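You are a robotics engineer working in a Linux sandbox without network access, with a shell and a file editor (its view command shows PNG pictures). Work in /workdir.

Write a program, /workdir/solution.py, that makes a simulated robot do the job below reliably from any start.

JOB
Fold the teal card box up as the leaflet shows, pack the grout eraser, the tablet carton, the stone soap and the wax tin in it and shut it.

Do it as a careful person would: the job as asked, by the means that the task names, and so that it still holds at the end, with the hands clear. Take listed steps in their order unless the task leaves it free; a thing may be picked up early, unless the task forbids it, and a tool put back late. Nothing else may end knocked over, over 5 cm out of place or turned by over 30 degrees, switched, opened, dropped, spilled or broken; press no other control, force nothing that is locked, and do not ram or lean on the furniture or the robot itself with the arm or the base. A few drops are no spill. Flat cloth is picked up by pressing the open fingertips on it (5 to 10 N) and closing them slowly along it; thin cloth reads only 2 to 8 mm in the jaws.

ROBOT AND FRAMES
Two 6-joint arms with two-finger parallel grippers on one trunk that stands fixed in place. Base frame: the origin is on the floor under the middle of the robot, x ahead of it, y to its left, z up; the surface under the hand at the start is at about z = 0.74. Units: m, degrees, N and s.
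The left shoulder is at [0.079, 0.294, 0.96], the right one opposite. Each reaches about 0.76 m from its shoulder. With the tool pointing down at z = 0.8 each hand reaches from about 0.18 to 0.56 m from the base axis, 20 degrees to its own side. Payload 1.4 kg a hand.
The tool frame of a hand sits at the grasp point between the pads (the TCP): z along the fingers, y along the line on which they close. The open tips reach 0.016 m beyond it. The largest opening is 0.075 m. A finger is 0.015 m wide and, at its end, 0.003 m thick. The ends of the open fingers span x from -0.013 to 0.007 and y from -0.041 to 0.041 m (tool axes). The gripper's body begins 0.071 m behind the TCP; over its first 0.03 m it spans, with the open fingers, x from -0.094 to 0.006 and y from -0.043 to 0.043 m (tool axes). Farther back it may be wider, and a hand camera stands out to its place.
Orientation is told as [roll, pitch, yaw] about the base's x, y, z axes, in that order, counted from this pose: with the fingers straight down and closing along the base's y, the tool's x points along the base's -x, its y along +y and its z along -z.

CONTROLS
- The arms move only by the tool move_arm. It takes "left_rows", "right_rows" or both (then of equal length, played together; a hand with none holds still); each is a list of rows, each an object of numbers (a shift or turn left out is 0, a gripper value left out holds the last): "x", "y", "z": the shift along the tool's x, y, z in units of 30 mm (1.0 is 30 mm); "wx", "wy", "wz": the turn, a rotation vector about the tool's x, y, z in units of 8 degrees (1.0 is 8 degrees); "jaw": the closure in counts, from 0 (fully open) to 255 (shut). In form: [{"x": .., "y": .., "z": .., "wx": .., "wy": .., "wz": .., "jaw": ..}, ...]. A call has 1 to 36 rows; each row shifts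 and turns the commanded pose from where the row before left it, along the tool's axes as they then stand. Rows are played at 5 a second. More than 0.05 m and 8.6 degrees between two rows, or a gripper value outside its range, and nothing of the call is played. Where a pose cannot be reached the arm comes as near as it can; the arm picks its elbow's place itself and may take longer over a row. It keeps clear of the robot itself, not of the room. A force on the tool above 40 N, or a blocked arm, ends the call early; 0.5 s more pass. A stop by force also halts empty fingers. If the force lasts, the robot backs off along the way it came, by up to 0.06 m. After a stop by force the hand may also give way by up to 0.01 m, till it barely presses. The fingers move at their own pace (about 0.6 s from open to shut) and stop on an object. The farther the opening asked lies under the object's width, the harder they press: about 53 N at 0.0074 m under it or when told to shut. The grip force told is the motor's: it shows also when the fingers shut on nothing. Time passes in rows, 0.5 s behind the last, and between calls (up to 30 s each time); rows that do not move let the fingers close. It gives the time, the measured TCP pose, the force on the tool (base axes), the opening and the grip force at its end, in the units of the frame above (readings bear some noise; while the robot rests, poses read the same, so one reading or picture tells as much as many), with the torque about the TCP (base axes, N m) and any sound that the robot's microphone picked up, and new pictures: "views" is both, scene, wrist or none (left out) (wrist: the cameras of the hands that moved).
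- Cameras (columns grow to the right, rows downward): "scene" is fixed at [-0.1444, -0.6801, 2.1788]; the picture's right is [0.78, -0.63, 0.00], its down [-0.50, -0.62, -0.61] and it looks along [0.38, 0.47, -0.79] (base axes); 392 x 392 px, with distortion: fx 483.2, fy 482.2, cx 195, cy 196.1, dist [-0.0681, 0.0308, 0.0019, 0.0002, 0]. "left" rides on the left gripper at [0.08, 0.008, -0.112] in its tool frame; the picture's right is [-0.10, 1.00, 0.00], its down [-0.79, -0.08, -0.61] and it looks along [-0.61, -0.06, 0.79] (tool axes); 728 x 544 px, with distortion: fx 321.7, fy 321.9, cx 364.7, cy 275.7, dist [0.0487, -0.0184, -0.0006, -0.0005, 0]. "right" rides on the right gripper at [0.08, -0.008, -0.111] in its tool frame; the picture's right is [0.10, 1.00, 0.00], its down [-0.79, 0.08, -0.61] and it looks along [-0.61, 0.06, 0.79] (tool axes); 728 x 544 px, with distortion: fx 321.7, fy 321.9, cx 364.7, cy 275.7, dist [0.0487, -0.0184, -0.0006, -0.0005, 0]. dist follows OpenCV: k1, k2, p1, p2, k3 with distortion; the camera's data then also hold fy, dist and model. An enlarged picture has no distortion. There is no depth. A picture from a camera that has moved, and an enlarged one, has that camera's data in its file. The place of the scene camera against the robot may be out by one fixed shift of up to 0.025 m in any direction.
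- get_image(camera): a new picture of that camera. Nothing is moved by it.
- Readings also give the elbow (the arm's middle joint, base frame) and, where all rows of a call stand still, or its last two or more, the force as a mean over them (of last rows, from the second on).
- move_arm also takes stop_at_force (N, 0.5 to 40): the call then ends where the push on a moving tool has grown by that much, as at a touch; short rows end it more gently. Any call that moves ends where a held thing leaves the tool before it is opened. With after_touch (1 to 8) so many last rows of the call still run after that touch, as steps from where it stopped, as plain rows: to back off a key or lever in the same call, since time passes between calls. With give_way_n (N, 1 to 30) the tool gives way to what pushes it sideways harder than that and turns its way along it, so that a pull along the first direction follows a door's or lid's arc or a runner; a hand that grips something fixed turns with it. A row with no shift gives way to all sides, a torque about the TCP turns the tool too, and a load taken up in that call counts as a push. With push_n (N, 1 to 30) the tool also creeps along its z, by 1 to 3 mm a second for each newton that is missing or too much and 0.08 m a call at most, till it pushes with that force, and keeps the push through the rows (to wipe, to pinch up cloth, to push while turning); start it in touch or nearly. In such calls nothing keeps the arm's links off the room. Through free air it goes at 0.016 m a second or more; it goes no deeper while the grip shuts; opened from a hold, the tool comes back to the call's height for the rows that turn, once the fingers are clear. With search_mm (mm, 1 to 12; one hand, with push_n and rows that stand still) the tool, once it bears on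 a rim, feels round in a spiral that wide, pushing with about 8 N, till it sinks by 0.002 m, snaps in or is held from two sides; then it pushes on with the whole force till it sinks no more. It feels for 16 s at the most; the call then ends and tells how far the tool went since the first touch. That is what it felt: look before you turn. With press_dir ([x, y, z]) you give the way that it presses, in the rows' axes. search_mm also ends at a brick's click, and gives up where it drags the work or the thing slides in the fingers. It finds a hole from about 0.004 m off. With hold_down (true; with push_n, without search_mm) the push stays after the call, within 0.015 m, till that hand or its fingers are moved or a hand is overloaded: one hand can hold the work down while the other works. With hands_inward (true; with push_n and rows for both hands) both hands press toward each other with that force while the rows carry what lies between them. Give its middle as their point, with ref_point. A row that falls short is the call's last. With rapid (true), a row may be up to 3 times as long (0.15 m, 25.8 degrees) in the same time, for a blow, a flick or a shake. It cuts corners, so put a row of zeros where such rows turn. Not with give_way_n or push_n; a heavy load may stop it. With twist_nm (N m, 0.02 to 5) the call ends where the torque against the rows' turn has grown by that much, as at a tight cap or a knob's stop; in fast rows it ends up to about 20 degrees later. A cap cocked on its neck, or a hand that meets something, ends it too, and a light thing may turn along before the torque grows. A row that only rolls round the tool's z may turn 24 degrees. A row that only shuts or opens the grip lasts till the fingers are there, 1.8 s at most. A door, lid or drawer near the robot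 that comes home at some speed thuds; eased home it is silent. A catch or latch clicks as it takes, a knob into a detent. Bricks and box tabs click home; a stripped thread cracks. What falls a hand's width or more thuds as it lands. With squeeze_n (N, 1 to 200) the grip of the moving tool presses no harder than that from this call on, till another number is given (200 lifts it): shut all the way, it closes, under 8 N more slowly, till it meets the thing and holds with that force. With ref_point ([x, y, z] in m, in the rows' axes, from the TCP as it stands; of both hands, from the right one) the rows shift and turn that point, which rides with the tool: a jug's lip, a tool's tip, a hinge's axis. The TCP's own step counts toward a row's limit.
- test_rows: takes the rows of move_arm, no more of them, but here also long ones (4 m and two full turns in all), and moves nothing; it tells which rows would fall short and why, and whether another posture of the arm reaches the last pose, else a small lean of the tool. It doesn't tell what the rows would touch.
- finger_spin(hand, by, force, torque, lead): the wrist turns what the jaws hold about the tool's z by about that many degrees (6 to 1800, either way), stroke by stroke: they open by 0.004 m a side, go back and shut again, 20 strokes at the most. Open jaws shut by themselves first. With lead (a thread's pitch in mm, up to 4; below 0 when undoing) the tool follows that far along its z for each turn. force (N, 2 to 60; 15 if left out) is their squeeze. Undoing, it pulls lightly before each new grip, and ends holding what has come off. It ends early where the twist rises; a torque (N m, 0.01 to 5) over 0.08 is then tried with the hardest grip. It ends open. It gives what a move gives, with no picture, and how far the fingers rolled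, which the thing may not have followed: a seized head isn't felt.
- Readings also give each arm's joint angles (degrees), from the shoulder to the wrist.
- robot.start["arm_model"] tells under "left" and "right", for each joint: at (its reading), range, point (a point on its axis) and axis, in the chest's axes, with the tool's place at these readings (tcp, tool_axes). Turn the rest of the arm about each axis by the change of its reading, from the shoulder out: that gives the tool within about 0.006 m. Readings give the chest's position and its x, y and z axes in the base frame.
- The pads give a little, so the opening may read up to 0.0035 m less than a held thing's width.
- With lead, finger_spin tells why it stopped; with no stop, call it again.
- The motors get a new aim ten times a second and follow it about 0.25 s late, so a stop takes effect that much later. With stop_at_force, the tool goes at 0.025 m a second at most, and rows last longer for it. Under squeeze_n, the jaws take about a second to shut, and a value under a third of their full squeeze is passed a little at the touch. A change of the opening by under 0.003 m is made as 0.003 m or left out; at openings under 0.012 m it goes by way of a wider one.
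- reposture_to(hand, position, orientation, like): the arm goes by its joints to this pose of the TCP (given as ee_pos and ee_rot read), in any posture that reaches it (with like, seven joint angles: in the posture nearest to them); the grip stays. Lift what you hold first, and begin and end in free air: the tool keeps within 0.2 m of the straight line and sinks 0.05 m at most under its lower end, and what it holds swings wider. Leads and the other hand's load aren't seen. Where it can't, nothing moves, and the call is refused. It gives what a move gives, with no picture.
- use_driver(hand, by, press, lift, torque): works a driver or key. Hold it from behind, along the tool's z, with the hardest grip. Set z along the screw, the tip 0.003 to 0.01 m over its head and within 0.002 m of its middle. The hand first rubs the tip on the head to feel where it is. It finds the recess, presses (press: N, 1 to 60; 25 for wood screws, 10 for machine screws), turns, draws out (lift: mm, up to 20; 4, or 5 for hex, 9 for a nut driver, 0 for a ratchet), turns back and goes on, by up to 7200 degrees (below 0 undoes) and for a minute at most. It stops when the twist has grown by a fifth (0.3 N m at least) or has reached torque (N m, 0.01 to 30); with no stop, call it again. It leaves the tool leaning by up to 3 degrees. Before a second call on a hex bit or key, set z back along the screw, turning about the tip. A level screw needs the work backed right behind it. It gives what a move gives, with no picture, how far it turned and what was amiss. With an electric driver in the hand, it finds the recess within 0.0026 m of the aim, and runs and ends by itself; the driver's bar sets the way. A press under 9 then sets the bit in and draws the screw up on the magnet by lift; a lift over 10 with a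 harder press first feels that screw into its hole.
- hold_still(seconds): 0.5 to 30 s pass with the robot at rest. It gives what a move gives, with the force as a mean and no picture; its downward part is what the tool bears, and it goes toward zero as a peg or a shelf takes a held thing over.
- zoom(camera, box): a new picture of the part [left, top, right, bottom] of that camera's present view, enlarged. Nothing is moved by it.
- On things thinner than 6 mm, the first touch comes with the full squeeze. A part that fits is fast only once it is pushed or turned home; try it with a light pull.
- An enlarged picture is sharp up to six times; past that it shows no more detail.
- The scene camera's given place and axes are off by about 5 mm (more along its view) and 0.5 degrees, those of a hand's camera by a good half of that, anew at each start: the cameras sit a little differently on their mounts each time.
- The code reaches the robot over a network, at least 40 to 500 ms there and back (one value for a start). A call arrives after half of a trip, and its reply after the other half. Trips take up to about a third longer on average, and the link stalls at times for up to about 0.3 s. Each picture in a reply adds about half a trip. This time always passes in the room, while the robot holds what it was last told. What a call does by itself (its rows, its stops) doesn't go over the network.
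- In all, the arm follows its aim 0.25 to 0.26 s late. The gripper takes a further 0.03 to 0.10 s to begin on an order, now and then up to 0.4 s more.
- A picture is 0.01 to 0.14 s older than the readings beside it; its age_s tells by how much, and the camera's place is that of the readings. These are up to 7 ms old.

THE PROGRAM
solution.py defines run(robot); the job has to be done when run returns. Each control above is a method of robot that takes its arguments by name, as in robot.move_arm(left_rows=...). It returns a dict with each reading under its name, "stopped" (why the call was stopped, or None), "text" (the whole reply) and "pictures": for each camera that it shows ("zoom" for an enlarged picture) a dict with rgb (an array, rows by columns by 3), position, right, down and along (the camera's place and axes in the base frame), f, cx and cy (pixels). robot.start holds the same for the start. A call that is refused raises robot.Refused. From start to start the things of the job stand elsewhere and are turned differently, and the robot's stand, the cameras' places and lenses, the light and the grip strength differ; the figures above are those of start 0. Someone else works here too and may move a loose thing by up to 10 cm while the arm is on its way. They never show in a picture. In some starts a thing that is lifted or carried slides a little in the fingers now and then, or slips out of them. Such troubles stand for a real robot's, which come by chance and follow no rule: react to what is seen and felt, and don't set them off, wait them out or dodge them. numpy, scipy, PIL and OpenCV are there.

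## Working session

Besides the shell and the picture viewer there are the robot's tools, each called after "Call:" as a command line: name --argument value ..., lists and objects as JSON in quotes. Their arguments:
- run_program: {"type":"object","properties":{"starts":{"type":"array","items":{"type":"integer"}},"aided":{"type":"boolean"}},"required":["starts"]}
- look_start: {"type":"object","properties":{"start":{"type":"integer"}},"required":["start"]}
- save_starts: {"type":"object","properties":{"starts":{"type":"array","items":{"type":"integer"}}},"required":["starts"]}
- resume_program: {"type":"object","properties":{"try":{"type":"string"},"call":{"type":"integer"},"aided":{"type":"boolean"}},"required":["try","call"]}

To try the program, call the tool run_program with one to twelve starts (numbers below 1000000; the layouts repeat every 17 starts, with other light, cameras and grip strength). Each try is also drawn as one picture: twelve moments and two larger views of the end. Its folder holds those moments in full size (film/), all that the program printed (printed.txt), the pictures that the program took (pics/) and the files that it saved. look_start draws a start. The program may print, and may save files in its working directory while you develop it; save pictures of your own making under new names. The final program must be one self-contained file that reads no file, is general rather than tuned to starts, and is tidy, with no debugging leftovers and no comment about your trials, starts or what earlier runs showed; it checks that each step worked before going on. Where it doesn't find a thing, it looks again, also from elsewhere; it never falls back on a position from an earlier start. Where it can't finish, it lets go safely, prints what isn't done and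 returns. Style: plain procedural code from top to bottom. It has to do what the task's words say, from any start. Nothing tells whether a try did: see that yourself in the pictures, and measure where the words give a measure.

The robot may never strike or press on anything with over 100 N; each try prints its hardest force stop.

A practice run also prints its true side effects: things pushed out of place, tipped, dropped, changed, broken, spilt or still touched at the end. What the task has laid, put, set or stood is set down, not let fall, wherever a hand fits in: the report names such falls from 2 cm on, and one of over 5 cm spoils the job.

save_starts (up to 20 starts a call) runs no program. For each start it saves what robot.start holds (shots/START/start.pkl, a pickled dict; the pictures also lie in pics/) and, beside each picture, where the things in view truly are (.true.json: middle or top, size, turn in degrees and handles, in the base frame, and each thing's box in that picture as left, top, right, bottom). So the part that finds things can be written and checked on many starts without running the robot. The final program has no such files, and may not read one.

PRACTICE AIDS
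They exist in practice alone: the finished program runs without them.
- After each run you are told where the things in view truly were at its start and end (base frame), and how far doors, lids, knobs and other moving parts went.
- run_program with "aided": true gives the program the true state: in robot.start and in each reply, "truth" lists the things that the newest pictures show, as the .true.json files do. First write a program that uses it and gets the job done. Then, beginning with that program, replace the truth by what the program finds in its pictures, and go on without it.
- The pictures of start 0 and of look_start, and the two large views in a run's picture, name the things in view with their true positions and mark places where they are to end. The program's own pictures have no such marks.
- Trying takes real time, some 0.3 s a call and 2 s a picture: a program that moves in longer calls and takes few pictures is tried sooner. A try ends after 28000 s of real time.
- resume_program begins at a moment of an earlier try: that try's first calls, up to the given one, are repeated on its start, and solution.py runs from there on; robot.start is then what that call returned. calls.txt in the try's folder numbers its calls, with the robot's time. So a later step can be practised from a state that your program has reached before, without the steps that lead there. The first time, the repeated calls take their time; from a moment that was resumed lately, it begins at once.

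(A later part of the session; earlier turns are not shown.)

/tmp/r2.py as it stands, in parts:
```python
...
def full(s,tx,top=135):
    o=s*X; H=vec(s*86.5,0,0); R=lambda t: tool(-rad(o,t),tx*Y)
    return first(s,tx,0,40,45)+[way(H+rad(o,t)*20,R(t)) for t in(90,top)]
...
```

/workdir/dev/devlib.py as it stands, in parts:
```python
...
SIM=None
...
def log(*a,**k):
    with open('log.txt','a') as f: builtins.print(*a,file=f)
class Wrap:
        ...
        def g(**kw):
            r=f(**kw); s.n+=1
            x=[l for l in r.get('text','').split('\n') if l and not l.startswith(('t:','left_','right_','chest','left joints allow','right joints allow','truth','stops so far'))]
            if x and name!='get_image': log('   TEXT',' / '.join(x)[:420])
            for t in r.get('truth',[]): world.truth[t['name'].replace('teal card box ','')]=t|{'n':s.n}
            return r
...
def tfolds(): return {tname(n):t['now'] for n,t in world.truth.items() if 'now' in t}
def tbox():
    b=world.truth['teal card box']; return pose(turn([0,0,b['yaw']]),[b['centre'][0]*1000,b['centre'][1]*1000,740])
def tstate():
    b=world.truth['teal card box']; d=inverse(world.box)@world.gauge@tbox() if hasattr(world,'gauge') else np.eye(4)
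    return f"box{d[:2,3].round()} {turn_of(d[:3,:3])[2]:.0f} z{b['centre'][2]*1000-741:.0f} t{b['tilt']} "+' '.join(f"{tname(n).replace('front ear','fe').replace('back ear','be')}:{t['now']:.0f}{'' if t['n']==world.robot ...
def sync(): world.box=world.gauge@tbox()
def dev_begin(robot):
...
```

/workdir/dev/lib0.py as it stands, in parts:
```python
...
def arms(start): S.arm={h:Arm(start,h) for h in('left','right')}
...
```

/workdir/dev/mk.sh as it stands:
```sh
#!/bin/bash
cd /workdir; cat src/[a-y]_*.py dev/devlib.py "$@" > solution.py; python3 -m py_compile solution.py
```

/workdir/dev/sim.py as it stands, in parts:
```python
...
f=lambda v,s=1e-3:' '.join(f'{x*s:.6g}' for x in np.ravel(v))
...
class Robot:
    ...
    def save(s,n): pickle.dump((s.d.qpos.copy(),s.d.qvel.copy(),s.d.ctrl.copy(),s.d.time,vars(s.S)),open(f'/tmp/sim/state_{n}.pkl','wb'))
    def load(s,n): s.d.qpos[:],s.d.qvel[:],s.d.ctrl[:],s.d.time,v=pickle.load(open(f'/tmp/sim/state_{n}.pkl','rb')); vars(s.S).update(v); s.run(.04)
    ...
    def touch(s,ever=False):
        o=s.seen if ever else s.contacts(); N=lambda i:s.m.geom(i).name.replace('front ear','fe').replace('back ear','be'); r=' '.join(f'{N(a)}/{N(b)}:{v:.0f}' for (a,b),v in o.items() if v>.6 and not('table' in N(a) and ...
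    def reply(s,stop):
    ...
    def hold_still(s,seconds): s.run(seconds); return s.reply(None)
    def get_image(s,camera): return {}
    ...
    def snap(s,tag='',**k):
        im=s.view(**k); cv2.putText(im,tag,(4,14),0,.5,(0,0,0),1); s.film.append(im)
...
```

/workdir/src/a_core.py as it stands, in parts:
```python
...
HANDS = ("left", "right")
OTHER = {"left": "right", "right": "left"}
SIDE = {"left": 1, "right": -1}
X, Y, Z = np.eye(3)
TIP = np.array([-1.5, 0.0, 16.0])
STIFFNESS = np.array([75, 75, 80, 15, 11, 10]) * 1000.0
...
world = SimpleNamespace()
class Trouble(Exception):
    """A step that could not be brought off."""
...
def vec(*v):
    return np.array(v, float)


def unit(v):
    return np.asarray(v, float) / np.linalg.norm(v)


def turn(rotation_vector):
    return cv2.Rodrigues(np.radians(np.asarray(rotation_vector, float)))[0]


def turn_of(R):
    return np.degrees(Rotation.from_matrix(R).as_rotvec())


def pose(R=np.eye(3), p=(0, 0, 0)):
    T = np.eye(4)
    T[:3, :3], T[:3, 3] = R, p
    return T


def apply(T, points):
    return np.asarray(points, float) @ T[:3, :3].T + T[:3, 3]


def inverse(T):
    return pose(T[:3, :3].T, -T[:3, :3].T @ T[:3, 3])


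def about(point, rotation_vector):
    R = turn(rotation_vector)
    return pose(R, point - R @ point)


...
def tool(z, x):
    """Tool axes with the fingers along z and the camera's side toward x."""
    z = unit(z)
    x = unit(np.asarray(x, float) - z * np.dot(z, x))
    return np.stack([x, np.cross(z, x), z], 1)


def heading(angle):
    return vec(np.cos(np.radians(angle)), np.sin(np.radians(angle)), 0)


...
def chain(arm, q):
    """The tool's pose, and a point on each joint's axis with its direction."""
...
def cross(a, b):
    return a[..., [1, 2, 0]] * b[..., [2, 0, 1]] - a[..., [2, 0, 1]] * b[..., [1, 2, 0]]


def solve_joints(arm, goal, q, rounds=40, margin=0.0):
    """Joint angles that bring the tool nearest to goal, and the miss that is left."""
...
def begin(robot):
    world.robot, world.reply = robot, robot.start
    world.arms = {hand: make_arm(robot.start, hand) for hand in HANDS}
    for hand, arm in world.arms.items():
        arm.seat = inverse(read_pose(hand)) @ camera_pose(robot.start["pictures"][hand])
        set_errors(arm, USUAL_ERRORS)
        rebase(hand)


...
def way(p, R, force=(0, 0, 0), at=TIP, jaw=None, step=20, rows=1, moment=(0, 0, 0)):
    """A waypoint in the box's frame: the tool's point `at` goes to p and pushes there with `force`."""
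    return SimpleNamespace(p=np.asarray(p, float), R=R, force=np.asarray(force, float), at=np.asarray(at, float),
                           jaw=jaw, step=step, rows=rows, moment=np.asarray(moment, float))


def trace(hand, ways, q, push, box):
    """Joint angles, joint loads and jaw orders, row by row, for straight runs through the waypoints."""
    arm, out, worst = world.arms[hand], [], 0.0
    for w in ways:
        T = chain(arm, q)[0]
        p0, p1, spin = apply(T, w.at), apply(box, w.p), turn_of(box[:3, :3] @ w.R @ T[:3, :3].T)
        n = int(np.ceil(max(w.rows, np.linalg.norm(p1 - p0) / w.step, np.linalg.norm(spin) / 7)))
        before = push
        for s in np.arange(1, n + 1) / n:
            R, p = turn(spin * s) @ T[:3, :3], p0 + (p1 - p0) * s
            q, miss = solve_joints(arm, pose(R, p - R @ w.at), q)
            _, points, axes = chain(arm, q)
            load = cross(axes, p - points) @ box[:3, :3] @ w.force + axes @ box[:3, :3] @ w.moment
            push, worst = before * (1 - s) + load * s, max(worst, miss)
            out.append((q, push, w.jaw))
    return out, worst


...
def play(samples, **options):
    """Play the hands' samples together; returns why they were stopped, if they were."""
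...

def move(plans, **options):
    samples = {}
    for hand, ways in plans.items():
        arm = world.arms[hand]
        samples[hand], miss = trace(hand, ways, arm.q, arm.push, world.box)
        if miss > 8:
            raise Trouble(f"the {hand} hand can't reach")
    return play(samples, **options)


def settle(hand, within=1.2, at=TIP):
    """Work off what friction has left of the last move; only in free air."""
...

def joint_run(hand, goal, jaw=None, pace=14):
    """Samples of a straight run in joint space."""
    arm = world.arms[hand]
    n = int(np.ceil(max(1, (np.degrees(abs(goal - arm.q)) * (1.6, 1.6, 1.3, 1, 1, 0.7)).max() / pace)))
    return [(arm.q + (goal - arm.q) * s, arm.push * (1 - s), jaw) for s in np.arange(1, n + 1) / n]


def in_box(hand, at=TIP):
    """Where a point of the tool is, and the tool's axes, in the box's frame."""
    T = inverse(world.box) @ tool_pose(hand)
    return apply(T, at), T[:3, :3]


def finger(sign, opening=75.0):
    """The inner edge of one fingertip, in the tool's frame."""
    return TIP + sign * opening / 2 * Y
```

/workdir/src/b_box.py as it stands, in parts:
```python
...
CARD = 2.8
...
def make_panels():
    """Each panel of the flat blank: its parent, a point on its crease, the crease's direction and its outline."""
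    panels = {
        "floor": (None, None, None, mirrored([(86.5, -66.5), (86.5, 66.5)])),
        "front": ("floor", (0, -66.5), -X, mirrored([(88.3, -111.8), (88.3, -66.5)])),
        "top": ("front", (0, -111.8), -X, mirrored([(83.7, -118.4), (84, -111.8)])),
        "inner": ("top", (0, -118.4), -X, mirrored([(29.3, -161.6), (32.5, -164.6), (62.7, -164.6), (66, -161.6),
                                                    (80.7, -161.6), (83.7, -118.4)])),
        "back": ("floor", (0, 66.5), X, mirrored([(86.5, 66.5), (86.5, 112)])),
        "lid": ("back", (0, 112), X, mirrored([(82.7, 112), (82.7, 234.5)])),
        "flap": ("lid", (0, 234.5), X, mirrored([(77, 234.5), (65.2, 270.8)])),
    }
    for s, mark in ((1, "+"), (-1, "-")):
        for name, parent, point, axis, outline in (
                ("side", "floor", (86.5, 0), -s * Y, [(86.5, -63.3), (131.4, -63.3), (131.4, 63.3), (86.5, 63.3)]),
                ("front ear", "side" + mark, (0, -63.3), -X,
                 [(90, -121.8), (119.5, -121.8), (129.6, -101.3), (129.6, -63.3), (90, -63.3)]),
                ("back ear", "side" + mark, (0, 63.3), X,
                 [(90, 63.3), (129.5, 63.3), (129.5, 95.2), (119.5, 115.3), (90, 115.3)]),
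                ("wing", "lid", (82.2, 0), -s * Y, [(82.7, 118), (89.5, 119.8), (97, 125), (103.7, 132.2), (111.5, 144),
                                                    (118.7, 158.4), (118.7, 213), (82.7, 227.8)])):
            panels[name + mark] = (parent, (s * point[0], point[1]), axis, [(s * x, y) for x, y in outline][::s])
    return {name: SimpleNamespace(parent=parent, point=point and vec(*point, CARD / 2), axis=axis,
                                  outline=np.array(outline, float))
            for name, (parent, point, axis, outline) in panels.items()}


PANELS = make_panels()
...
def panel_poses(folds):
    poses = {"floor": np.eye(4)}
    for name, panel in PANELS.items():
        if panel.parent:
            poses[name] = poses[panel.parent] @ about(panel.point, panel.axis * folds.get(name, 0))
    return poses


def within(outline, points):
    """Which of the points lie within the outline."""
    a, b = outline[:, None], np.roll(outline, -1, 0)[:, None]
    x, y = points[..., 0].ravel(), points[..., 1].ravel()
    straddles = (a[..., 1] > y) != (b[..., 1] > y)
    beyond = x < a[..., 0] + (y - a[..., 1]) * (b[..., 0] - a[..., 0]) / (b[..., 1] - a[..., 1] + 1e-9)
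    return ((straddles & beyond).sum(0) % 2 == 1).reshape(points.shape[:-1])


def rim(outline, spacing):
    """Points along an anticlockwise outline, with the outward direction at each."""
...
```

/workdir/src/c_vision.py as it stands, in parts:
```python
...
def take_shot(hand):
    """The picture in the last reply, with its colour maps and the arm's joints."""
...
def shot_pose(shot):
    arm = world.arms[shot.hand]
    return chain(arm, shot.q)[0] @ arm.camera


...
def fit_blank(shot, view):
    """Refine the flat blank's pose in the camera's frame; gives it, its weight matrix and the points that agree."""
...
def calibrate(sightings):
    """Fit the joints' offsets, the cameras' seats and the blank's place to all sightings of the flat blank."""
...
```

```bash
cd /workdir; python3 - <<'E'
import re
s=open('src/b_box.py').read()
s=s.replace('("front ear", "side" + mark, (0, -63.3)','("front ear", "side" + mark, (110, -63.3)').replace('("back ear", "side" + mark, (0, 63.3)','("back ear", "side" + mark, (110, 63.3)').replace('("wing", "lid", (82.2, 0)','("wing", "lid", (82.2, 185)')
s=s.replace('''def within(outline''','''def crease_frame(name, folds=None):
    """The middle of a crease, with x across it as if its panel lay flat and z toward the inside of the box."""
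    panel = PANELS[name]
    axes = np.stack([cross(Z, panel.axis), -panel.axis, Z], 1)
    return panel_poses(world.folds if folds is None else folds)[panel.parent] @ pose(axes, panel.point)


def along(angle):
    """The direction of a panel folded by this angle, in its crease's frame."""
    return vec(np.cos(np.radians(angle)), 0, np.sin(np.radians(angle)))


def box_points(folds):
    """Points round the edges of all panels, in the box's frame."""
    poses = panel_poses(folds)
    rims = {name: rim(panel.outline, 20)[0] for name, panel in PANELS.items()}
    return np.vstack([apply(poses[name], np.c_[points, np.full(len(points), CARD)]) for name, points in rims.items()])


def within(outline''')
open('src/b_box.py','w').write(s)
s=open('src/a_core.py').read()
s=s.replace('''TIP = np''','''TABLE = 740.0
TIP = np''')
s=s.replace('''def heading(angle):''','''def leaning(toward, angle, x):
    """Tool axes that lean from straight down toward a direction, with the camera's side toward x."""
    return tool(-Z * np.cos(np.radians(angle)) - unit(toward) * np.sin(np.radians(angle)), x)


def on_table(x, y, yaw):
    return pose(turn(yaw * Z), (x, y, TABLE))


def yaw_of(T):
    return np.degrees(np.arctan2(T[1, 0], T[0, 0]))


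def heading(angle):''')
s=s.replace('''def trace(hand''','''def placed(frame, ways):
    """Waypoints given in another frame."""
    R = frame[:3, :3]
    return [way(apply(frame, w.p), R @ w.R, R @ w.force, w.at, w.jaw, w.step, w.rows, R @ w.moment) for w in ways]


def trace(hand''')
s=s.replace('''def move(plans, **options):
    samples = {}
    for hand, ways in plans.items():
        arm = world.arms[hand]
        samples[hand], miss = trace(hand, ways, arm.q, arm.push, world.box)
        if miss > 8:
            raise Trouble(f"the {hand} hand can't reach")
    return play(samples, **options)
''','''def move(hand, ways, **options):
    arm = world.arms[hand]
    samples, miss = trace(hand, ways, arm.q, arm.push, world.box)
    if miss > 8:
        raise Trouble(f"the {hand} hand can't reach")
    stopped = play({hand: samples}, **options)
    if stopped:
        raise Trouble(stopped)
''')
open('src/a_core.py','w').write(s)
E
cat > src/d_moves.py <<'E'
# ---------------------------------------------------------------- getting about

HULL = np.array([(x, y, z) for z, xs, ys in ((16, (0,), (-40, 0, 40)), (-20, (-38, 4), (-45, 0, 45)),
                                             (-60, (-95, -45, 6), (-55, 0, 55)), (-105, (55, 105), (-24, 24)),
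                                             (-150, (-75, -15), (-30, 30))) for x in xs for y in ys], float)
ELBOW = np.radians([20, 150])


def joints_for(hand, w, box=None, q=None, margin=2):
    """Joint angles for a waypoint, or None if it is not within easy reach."""
    arm, box = world.arms[hand], world.box if box is None else box
    R = box[:3, :3] @ w.R
    q, miss = solve_joints(arm, pose(R, apply(box, w.p) - R @ w.at), arm.zero if q is None else q, 60, np.radians(margin))
    return q if miss < 1 and ELBOW[0] < q[2] < ELBOW[1] else None


def reachable(hand, ways, box=None, margin=4):
    q = None
    for w in ways:
        q = joints_for(hand, w, box, q, margin)
        if q is None:
            return False
    return True


def headroom(hand, qs):
    """How far the hand stays above the table and all that is on it, at each of these joint angles."""
    hull = np.array([apply(chain(world.arms[hand], q)[0], HULL) for q in qs])
    things = np.vstack([apply(world.box, box_points(world.folds)), world.obstacles])
    near = np.linalg.norm(hull[:, :, None, :2] - things[:, :2], axis=-1) < 30
    return (hull[..., 2] - np.where(near, things[:, 2], TABLE).max(-1)).min(-1)


def raised(hand, q, by):
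    arm = world.arms[hand]
    return solve_joints(arm, pose(p=by * Z) @ chain(arm, q)[0], q, margin=0.03)[0]


def route(hand, goal):
    """Samples of a run to these joint angles that passes over everything."""
    start, best = world.arms[hand].q, None
    for height in (0, 40, 80, 140, 200):
        stops = [start, raised(hand, start, height), raised(hand, goal, height), goal] if height else [start, goal]
        room = headroom(hand, np.vstack([np.linspace(a, b, 10) for a, b in zip(stops, stops[1:])]))
        crossing = room[10:20] if height else room
        if best is None or crossing.min() > best[0]:
            best = crossing.min(), stops
        if best[0] > 15:
            break
    return best[1]


def travel(goals, jaw=None, **options):
    """Bring hands through free air to the given joint angles."""
    samples = {}
    for hand, goal in goals.items():
        stops = route(hand, goal)
        samples[hand] = [(q, np.zeros(6), jaw) for a, b in zip(stops, stops[1:]) for q in joint_run(a, b)]
        samples[hand].append(samples[hand][-1])
    stopped = play(samples, rapid=True, **options)
    if stopped:
        raise Trouble(stopped)


def approach(hand, w):
    goal = joints_for(hand, w)
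    if goal is None:
        raise Trouble(f"the {hand} hand can't reach")
    travel({hand: goal}, w.jaw)


def parking(hand):
    arm = world.arms[hand]
    return solve_joints(arm, pose(tool(-Z, -X), (300, SIDE[hand] * 430, 980)), arm.zero)[0]


def park(*hands):
    goals = {hand: parking(hand) for hand in hands if abs(world.arms[hand].q - parking(hand)).max() > 0.1}
    if goals:
        travel(goals)


def aimed(hand, at=TIP):
    """Where a point of the tool was last sent, and the tool's axes, in the box's frame."""
    arm = world.arms[hand]
    T = inverse(world.box) @ chain(arm, arm.q)[0]
    return apply(T, at), T[:3, :3]


def shoulderward(hand, frame=np.eye(4)):
    """The level direction to the hand's shoulder from a frame's origin, in that frame."""
    T = world.box @ frame
    return T[:3, :3].T @ unit((world.arms[hand].points[0] - T[:3, 3]) * (1, 1, 0))


def hold_floor(hand, spot, R, press=14):
    """Pin the box's floor to the table with the shut fingertips."""
    approach(hand, way((*spot, 85), R, jaw=0))
    move(hand, [way((*spot, 10), R), way((*spot, CARD), R, -press * Z, rows=3)])


def lift_off(hand, height=85):
    p, R = aimed(hand)
    move(hand, [way(p, R, rows=2), way((*p[:2], height), R, step=35)])


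E
cat > src/e_fold.py <<'E'
# ---------------------------------------------------------------- folding

SIDES_PLACE = (325, 340, -82)
WORK_PLACE = (330, 160, -50)


def slide_blank(goal, hand="left", press=16):
    """Slide the flat blank under the open fingertips; it only turns with them while it moves to and fro."""
    start = vec(*world.box[:2, 3], yaw_of(world.box))
    swing = np.clip((goal[2] - start[2] + 180) % 360 - 180, -100, 100)
    strokes = int(np.ceil(abs(swing) / 24)) if abs(swing) > 6 else 0
    clear = vec(np.interp(abs(swing), (20, 90), (goal[0], goal[0] + 70)), goal[1], start[2])
    end = vec(*goal[:2], start[2] + swing)
    places = [start]
    for i in range(strokes + 1):
        place = clear + (end - clear) * i / max(strokes, 1)
        places.append(place + heading(place[2]) * (45 if i % 2 else -45) * (strokes > 0))
    places.append(end)
    spot = shoulderward(hand) * (35, 15, 0) + CARD * Z
    for x in (X, -X):
        R, ways = tool(-Z, x), []
        for a, b in zip(places, places[1:]):
            drag = world.box[:3, :3].T @ unit((b - a) * (1, 1, 0) + 1e-9 * X) * 0.5 * press - press * Z
            for place, rows in ((a, 1), (b, 1)):
                T = inverse(world.box) @ on_table(*place)
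                ways.append(way(apply(T, spot), T[:3, :3] @ R, drag, step=15, rows=rows))
        if reachable(hand, ways):
            break
    else:
        raise Trouble("the blank is out of reach")
    approach(hand, way(spot + 50 * Z, R, jaw=75))
    move(hand, [way(spot + 6 * Z, R), way(spot, R, -press * Z, rows=2)] + ways)
    lift_off(hand, 50)


def astride(angle, side, pitch=0):
    """Tool axes in a crease's frame for fingers on both faces of a panel at this angle, the camera to one side."""
    return tool(-along(angle) * np.cos(np.radians(pitch)) - side * Y * np.sin(np.radians(pitch)), side * Y)


def pry(hand, name, length, roll=40, press=20):
    """Start a flat panel: one fingertip pins the card behind the crease while the other lifts the panel's edge."""
    frame = crease_frame(name)
    side = np.sign(shoulderward(hand, frame)[1])
    outer = np.sign(astride(90, side)[0, 1])
    edge, R = vec(length + 5, 0, -CARD / 2), astride(87.7, side)
    approach(hand, placed(frame, [way(edge + 35 * Z, R, at=finger(outer), jaw=75)])[0])
    move(hand, placed(frame, [way(edge + 7 * Z, R, at=finger(outer))]))
    settle(hand)
    ways = [way(edge, R, -4 * Z, finger(outer), step=4), way(edge + (-37.5, 0, CARD / 2), R, -press * 0.6 * Z, rows=2),
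            way(edge + (-37.5, 0, CARD / 2), R, -press * 0.8 * Z, jaw=63, rows=2)]
    for angle in np.linspace(2, roll, 8):
        back = np.interp(angle, (0, roll), (68 - length, 10))
        width = back * along(angle)[0] + np.sqrt(length ** 2 - (back * along(angle)[2]) ** 2)
        ways.append(way((-back, 0, CARD / 2), astride(90 + angle, side), -press * Z, finger(-outer, width), width - 5))
    move(hand, placed(frame, ways))
    pinned, R = ways[-1].p, ways[-1].R
    move(hand, placed(frame, [way(pinned, R, -6 * Z, finger(-outer), jaw=75, rows=2),
                              way(pinned + 45 * Z, astride(100, side), at=finger(-outer))]))


def roll_ways(start, end, side, pitch, depth, bend=200):
    angles = np.linspace(start, end, int(abs(end - start) / 6.5) + 2)[1:]
    return [way(along(a) * depth, astride(a, side, pitch), -4 * Z, moment=-bend * Y) for a in angles]


def fold_side(hand, name, pitch=15, top=133, dwell=18):
    """Take a started side between the fingers and bend it well past upright, as card springs back."""
    frame = crease_frame(name)
    side, now = np.sign(shoulderward(hand, frame)[1]), world.folds[name]
    outer, angle = np.sign(astride(90, side)[0, 1]), max(now, 42)
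    R, depth = astride(angle, side, pitch), 20
    if now < 35:
        under = vec(45 * (along(now)[0] - along(now)[2] / np.tan(np.radians(angle))) - 3, 0, 0.5)
        depth = np.linalg.norm(under)
        approach(hand, placed(frame, [way((62, 0, 35), R, at=finger(outer, 36), jaw=36)])[0])
        move(hand, placed(frame, [way((58, 0, 2), R, at=finger(outer, 36))]))
        settle(hand)
        move(hand, placed(frame, [way(under, R, -Z, finger(outer, 36), step=8),
                                  way(under, R, -Z, finger(outer, 14), jaw=14, rows=2),
                                  way(along(angle) * depth, R, jaw=0, rows=3)]))
    else:
        approach(hand, placed(frame, [way(along(angle) * 70, R, jaw=36)])[0])
        move(hand, placed(frame, [way(along(angle) * depth, R, step=12), way(along(angle) * depth, R, jaw=0, rows=3)]))
    if depth > 24:
        move(hand, placed(frame, roll_ways(angle, 90, side, pitch, depth)))
        R = astride(75, side, pitch)
        move(hand, placed(frame, [way(along(75) * depth, R), way(along(70) * depth, R, jaw=30, rows=2),
                                  way(along(65) * 20, R, step=6), way(along(75) * 20, R, jaw=0, rows=3)]))
        angle, depth = 75, 20
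    move(hand, placed(frame, roll_ways(angle, top, side, pitch, depth)))
    world.reply = world.robot.hold_still(seconds=dwell)
    R = astride(85, side, pitch)
    move(hand, placed(frame, roll_ways(top, 85, side, pitch, depth, 0) + [way(along(85) * depth, R, jaw=30, rows=2),
                                                                        way(along(85) * 80, R)]))


E
python3 - <<'E'
s=open('/workdir/src/a_core.py').read()
a=s.index('def joint_run'); b=s.index('def in_box')
s=s[:a]+'''def joint_run(start, goal, pace=14):
    """A straight run in joint space, row by row."""
    n = int(np.ceil(max(1, (np.degrees(abs(goal - start)) * (1.6, 1.6, 1.3, 1, 1, 0.7)).max() / pace)))
    return np.linspace(start, goal, n + 1)[1:]


'''+s[b:]
s=s.replace('''    world.robot, world.reply = robot, robot.start
''','''    world.robot, world.reply = robot, robot.start
    world.folds, world.obstacles = dict.fromkeys(PANELS, 0.0), np.zeros((0, 3))
''')
open('/workdir/src/a_core.py','w').write(s)
s=open('/workdir/dev/devlib.py').read()
a=s.index('def sync()')
s=s[:a]+'''def sync(): world.box=world.gauge@tbox(); world.folds=dict.fromkeys(PANELS,0.)|tfolds()
def survey(*a,**k):
    if not SIM and PICS: dev_pics()
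    sync(); log('  SURVEY',tbox()[:2,3].round(),round(yaw_of(tbox())),tstate(),'t',world.reply['t'])
PICS=False
def dev_begin(robot):
    world.truth={t['name'].replace('teal card box ',''):t|{'n':0} for t in robot.start.get('truth',[])}; begin(Wrap(robot))
def ckpt(name):
    if SIM: SIM.save(name)
    log('CKPT',name,world.robot.n,'t',world.reply['t'],'real',round(time.time()-world.robot.t0))
    pickle.dump({k:v for k,v in vars(world).items() if k!='robot'}|{'n':world.robot.n},open(('/tmp/sim/' if SIM else '')+f'ck_{name}.pkl','wb'))
def restore(robot,f=None,local=None):
    """f: remote checkpoint(s) 'NNN/name' (the start is found from the arm model); local: replica checkpoint"""
    if SIM and not local or not SIM and not f:
        dev_begin(robot); world.box=tbox(); world.gauge=np.eye(4)
        if SIM: park('left','right')
        else: dev_calibrate(); ckpt('cal')
        return
    if SIM: SIM.load(local); d=pickle.load(open(f'/tmp/sim/ck_{local}.pkl','rb'))
    else:
        import glob
        C=[pickle.load(open(p,'rb')) for g in f.split() for p in glob.glob('/workdir/runs/%s*/ck_%s.pkl'%tuple(g.split('/')))]
        d=min(C,key=lambda d:sum(np.abs(np.array(d['reply'][h+'_ee_pos'])-robot.start[h+'_ee_pos']).sum() for h in HANDS)+abs(d['reply']['t']-robot.start['t'])/100)
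    world.robot=Wrap(robot,d.pop('n')); vars(world).update(d)
_move=move; SPLIT=False; VIEW=None; QUIET=False
def move(h,ways,**kw):
    import sys
    fr=sys._getframe(1); tag=fr.f_code.co_name
    k=SPLIT if SPLIT and len(ways)>1 else len(ways)
    for i in range(0,len(ways),k):
        part=ways[i:i+k]; w=part[-1]
        try: _move(h,part,**kw)
        finally:
            p,R=in_box(h,w.at); s=f"{h[0]} {w.p.round()} e{(p-w.p).round()} r{turn_of(R@w.R.T).round()} F{(world.box[:3,:3].T@world.reply[h+'_force']).round()} w{world.reply[h+'_opening']*1000:.0f} g{world.reply[h+'_gripper_force']:.0f}".replace('. ',' ').replace('.]',']').replace('-0','0')
            if not QUIET: log(world.robot.n,tag,' '.join(s.split()).replace('[ ','['),'|',tstate(),'|',SIM.touch(True) if SIM else '')
            if VIEW is not None: snap(f'{world.robot.n} {tag}',**VIEW)
def dev(**k): globals().update(k)
def pic(*cams):
    for c in cams: world.reply=world.reply|world.robot.get_image(camera=c)
def dev_calibrate(n=7):
    world.box=tbox(); rng=np.random.default_rng(1); S=[]; world.ks=[]
    for h in HANDS:
        park(OTHER[h]); a=world.arms[h]; Q=[]
        while len(Q)<n:
            R=turn([*rng.uniform(-45,45,2),0])@tool(-Z,-heading(-110+220*len(Q)/(n-1)+rng.uniform(-20,20)+30*(h=='right'))); al=R@a.seat[:3,2]
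            if al[2]>-0.6: continue
            p=apply(world.box,[rng.uniform(-60,60),rng.uniform(-60,130),0])-al*rng.uniform(200,330)-R@a.seat[:3,3]
            q0=Q[-1] if Q else a.q; q,e=solve_joints(a,pose(R,p),a.zero,60,0.1)
            if e>0.1 or not ELBOW[0]<q[2]<ELBOW[1]: continue
            H=np.vstack([apply(chain(a,q0+(q-q0)*s)[0],HULL) for s in np.linspace(0,1,10)[1:]])
            if H[:,2].min()>790 and H[:,0].max()<590 and H[:,0].min()>150: Q.append(q)
        for q in Q:
            play({h:[(x,np.zeros(6),0) for x in [*joint_run(a.q,q),q]]},rapid=True,views='wrist'); s=take_shot(h)
            view,W,k=fit_blank(s,inverse(shot_pose(s))@world.box); world.ks.append(int(k))
            if k>80: S.append((s,view,W))
    r=calibrate(S); log('cal res',world.ks,r.std(0),abs(r).max(1)); world.gauge=world.box@inverse(tbox()); log('gauge',turn_of(world.gauge[:3,:3]),world.box[:3,3]-tbox()[:3,3])
    park('right')
def gf(h): return f"g{world.reply[h+'_gripper_force']:.0f} o{world.reply[h+'_opening']*1000:.1f}"
'''
s=s.replace("box{d[:2,3].round()} {turn_of(d[:3,:3])[2]:.0f}","box {d[0,3]:.0f},{d[1,3]:.0f},{turn_of(d[:3,:3])[2]:.0f}").replace("abs(t['now'])>0.5","abs(t['now'])>1.5")
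open('/workdir/dev/devlib.py','w').write(s)
E
cat > dev/i1.py <<'E'
def run(robot):
    restore(robot); survey()
    for _ in range(3):
        d=inverse(on_table(*SIDES_PLACE))@world.box
        if np.linalg.norm(d[:2,3])<25 and abs(yaw_of(d))<8: break
        slide_blank(SIDES_PLACE); survey()
    ckpt('slid')
    for name in ('side+','side-'):
        for _ in range(3):
            if world.folds[name]>13: break
            pry('left',name,45); survey()
        fold_side('left',name); survey()
    ckpt('sides')
E
dev/mk.sh dev/i1.py; python3 dev/sim.py 7 2>&1 | cut -c1-200
```

```text
  SURVEY [403. 191.] -11 box 0,0,0 z-0 t0  t 2.6
4 slide_blank l [-115 165 3] e[-4 3 0] r[0 0 1] F[4 -6 12] w75 g0 | box -76,79,-26 z-0 t0  | l.f+/floor:68 l.f-/floor:72 l.f+/back:79 l.f-/side-:50
5 lift_off l [-115 165 50] e[1 3 2] r[1 0 0] F[0 1 -3] w75 g0 | box -76,79,-26 z-0 t0  | l.f+/back:5 l.f-/side-:9
  SURVEY [344. 283.] -37 box 0,0,0 z-0 t0  t 17.4
8 slide_blank l [-76 49 3] e[1 -2 0] r[0 0 -1] F[-5 6 14] w75 g0 | box -21,31,-9 z-0 t0  | l.f+/floor:96 l.f-/floor:83 l.f-/side-:24
9 lift_off l [-76 49 50] e[3 0 1] r[0 0 0] F[0 0 -3] w75 g0 | box -21,31,-9 z-0 t0  | l.f+/floor:6 l.f-/floor:12
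  SURVEY [346. 320.] -46 box 0,0,0 z-0 t0  t 29.2
11 slide_blank l [-54 3 3] e[1 -2 0] r[0 0 -1] F[-7 4 16] w75 g0 | box -10,10,-8 z-0 t0  | l.f+/floor:86 l.f-/floor:63
12 lift_off l [-54 3 50] e[3 1 1] r[0 0 0] F[0 0 -3] w75 g0 | box -10,10,-8 z-0 t0  | l.f+/floor:9 l.f-/floor:8
  SURVEY [346. 334.] -53 box 0,0,0 z-0 t0  t 40.1
CKPT slid 12 t 40.1 real 5
14 pry l [136 0 7] e[-1 -2 -2] r[0 0 0] F[0 1 2] w75 g0 | box 0,-0,0 z-0 t0  | 
16 pry l [76 0 3] e[-7 1 0] r[0 1 1] F[-3 1 25] w46 g6 | box -1,0,0 z-0 t0  | table/l.f-:12 l.f+/floor:31 l.f-/side+:17
17 pry l [76 0 48] e[1 0 0] r[0 0 0] F[-2 -2 3] w75 g0 | box -1,0,0 z-0 t0  | l.f+/floor:24
  SURVEY [345. 335.] -53 box 0,0,0 z-0 t0  t 50.2
19 pry l [136 0 7] e[0 -3 -2] r[0 0 0] F[1 0 2] w75 g0 | box 0,-0,0 z-0 t0  | 
21 pry l [76 0 3] e[-7 2 0] r[0 1 1] F[-3 1 25] w46 g6 | box -1,0,0 z-0 t0  | table/l.f-:13 l.f+/floor:32 l.f-/side+:17
22 pry l [76 0 48] e[1 0 0] r[0 0 0] F[-2 -2 3] w75 g0 | box -1,0,0 z-0 t0  | l.f+/floor:25
  SURVEY [345. 336.] -53 box 0,0,0 z-0 t0  t 59.1
24 pry l [136 0 7] e[0 -3 -2] r[0 0 0] F[1 0 2] w75 g0 | box 0,-0,0 z-0 t0  | 
26 pry l [76 0 3] e[-7 2 0] r[0 1 1] F[-3 1 25] w46 g6 | box -1,0,0 z-0 t0  | table/l.f-:13 l.f+/floor:32 l.f-/side+:17
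27 pry l [76 0 48] e[1 0 0] r[0 0 0] F[-2 -2 3] w75 g0 | box -1,0,0 z-0 t0  | l.f+/floor:25
  SURVEY [345. 338.] -53 box 0,0,0 z-0 t0  t 68.0
 sim 68 s real 8 s
Traceback (most recent call last):
  File "/workdir/dev/sim.py", line 132, in <module>
    try: G['run'](r)
         ~~~~~~~~^^^
  File "/workdir/solution.py", line 801, in run
    fold_side('left',name); survey()
    ~~~~~~~~~^^^^^^^^^^^^^
  File "/workdir/solution.py", line 680, in fold_side
    approach(hand, placed(frame, [way((62, 0, 35), R, at=finger(outer, 36), jaw=36)])[0])
    ~~~~~~~~^^^^^^^^^^^^^^^^^^^^^^^^^^^^^^^^^^^^^^^^^^^^^^^^^^^^^^^^^^^^^^^^^^^^^^^^^^^^^
  File "/workdir/solution.py", line 566, in approach
    raise Trouble(f"the {hand} hand can't reach")
<run_path>.Trouble: the left hand can't reach
```

```bash
cd /workdir; cat > dev/i2.py <<'E'
def run(robot):
    restore(robot); survey(); dev(SPLIT=1)
    pry('left','side+',45); survey()
E
dev/mk.sh dev/i2.py; python3 dev/sim.py 7 325 340 -82 2>&1 | cut -c1-200
```

```text
  SURVEY [325. 340.] -82 box 0,0,0 z-0 t0  t 2.6
3 pry l [136 0 7] e[1 -2 -1] r[0 0 0] F[1 1 3] w75 g0 | box 0,-0,0 z-0 t0  | 
5 pry l [136 0 0] e[-1 1 0] r[0 0 0] F[1 1 8] w75 g0 | box 0,-0,0 z-0 t0  | table/l.f-:7
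6 pry l [99 0 1] e[-1 1 0] r[0 0 0] F[0 1 16] w75 g1 | box 0,-0,0 z-0 t0  | table/l.f-:12
7 pry l [99 0 1] e[0 1 0] r[0 0 0] F[1 1 20] w64 g8 | box -0,0,0 z-0 t0  | table/l.f-:12 l.f+/floor:50 l.f-/side+:39
8 pry l [64 0 3] e[2 1 0] r[0 0 0] F[0 2 15] w64 g10 | box -0,0,0 z-0 t0 side+:7 | table/l.f-:5 l.f+/floor:22 l.f-/side+:13
9 pry l [66 0 3] e[1 1 0] r[0 0 0] F[1 2 15] w61 g6 | box -0,0,0 z-0 t0 side+:14 | l.f+/floor:26 l.f-/side+:18
10 pry l [68 0 3] e[1 1 0] r[0 0 0] F[1 2 15] w58 g2 | box -1,0,0 z-0 t0  | l.f+/floor:20 l.f-/side+:9
11 pry l [69 0 3] e[0 1 0] r[0 0 0] F[1 2 15] w55 g3 | box -1,0,0 z-0 t0  | l.f+/floor:22
12 pry l [71 0 3] e[-2 2 0] r[0 0 0] F[-1 1 23] w53 g4 | box -1,0,0 z-0 t0  | l.f+/floor:22
13 pry l [73 0 3] e[-4 2 0] r[0 1 0] F[-1 1 24] w51 g5 | box -1,0,0 z-0 t0  | l.f+/floor:22
14 pry l [75 0 3] e[-5 2 0] r[0 1 0] F[-3 -2 25] w48 g5 | box -1,0,0 z-0 t0  | l.f+/floor:25
15 pry l [76 0 3] e[-7 2 0] r[0 2 0] F[-3 -2 25] w46 g6 | box -1,0,0 z-0 t0  | l.f+/floor:23
16 pry l [76 0 3] e[-5 2 1] r[0 1 0] F[-2 2 4] w75 g2 | box -1,0,0 z-0 t0  | l.f+/floor:22
17 pry l [76 0 48] e[1 0 0] r[0 0 0] F[0 -1 -4] w75 g0 | box -1,0,0 z-0 t0  | l.f+/floor:8
  SURVEY [325. 341.] -82 box 0,0,0 z-0 t0  t 19.8
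 sim 20 s real 2 s
```

```bash
cd /workdir; cat > dev/i3.py <<'E'
import os
def twist(spot,w,press,by,centre,step=10,h='left',x=X):
    survey(); R=tool(-Z,x); spot=vec(*spot,CARD); c=vec(*centre,0); ways=[]
    for t in np.linspace(0,by,int(abs(by)/5)+1):
        T=about(c,Z*t); d=cross(Z*np.sign(by),apply(T,spot)-c); d=unit(d*(1,1,0)+1e-9*X)*0.5*press*min(1,np.linalg.norm(d[:2])/60)
        ways.append(way(apply(T,spot),T[:3,:3]@R,d-press*Z,step=step,moment=Z*np.sign(by)*press*15))
    approach(h,way(spot+50*Z,R,jaw=w)); dev(QUIET=True)
    move(h,[way(spot+6*Z,R),way(spot,R,-press*Z,rows=2)]); move(h,ways); lift_off(h,50); dev(QUIET=False); log('TWIST',spot[:2],w,press,by,centre,'->',tstate())
def run(robot):
    restore(robot)
    twist((100,172),70,10,-30,(0,0))
    twist((100,172),70,10,30,(100,172))
    twist((0,173),75,10,-30,(0,0))
    twist((0,0),75,10,30,(0,-200))
    twist((-110,-92),44,10,-30,(0,0))
    twist((-110,-92),44,10,30,(-110,-92))
E
dev/mk.sh dev/i3.py; python3 dev/sim.py 7 370 260 -11 2>&1 | grep -v SURVEY| cut -c1-200
```

```text
 sim 3 s real 0 s
Traceback (most recent call last):
  File "/workdir/dev/sim.py", line 132, in <module>
    try: G['run'](r)
         ~~~~~~~~^^^
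  File "/workdir/solution.py", line 800, in run
    twist((100,172),70,10,-30,(0,0))
    ~~~~~^^^^^^^^^^^^^^^^^^^^^^^^^^^
  File "/workdir/solution.py", line 796, in twist
    approach(h,way(spot+50*Z,R,jaw=w)); dev(QUIET=True)
    ~~~~~~~~^^^^^^^^^^^^^^^^^^^^^^^^^^
  File "/workdir/solution.py", line 566, in approach
    raise Trouble(f"the {hand} hand can't reach")
<run_path>.Trouble: the left hand can't reach
```

```bash
cd /workdir; sed -i "s/h='left',x=X/h='left',x=-X/" dev/i3.py; dev/mk.sh dev/i3.py; python3 dev/sim.py 7 360 230 -11 2>&1 | grep -v SURVEY| cut -c1-200
```

```text
TWIST [100. 172.] 70 10 -30 (0, 0) -> box 7,-3,-21 z-0 t0 
TWIST [100. 172.] 70 10 30 (100, 172) -> box 3,-2,1 z-0 t0 
TWIST [  0. 173.] 75 10 -30 (0, 0) -> box 28,-9,-12 z-0 t0 
TWIST [0. 0.] 75 10 30 (0, -200) -> box -74,-12,4 z-0 t0 
 sim 34 s real 4 s
Traceback (most recent call last):
  File "/workdir/dev/sim.py", line 132, in <module>
    try: G['run'](r)
         ~~~~~~~~^^^
  File "/workdir/solution.py", line 804, in run
    twist((-110,-92),44,10,-30,(0,0))
    ~~~~~^^^^^^^^^^^^^^^^^^^^^^^^^^^^
  File "/workdir/solution.py", line 796, in twist
    approach(h,way(spot+50*Z,R,jaw=w)); dev(QUIET=True)
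    ~~~~~~~~^^^^^^^^^^^^^^^^^^^^^^^^^^
  File "/workdir/solution.py", line 566, in approach
    raise Trouble(f"the {hand} hand can't reach")
<run_path>.Trouble: the left hand can't reach
```

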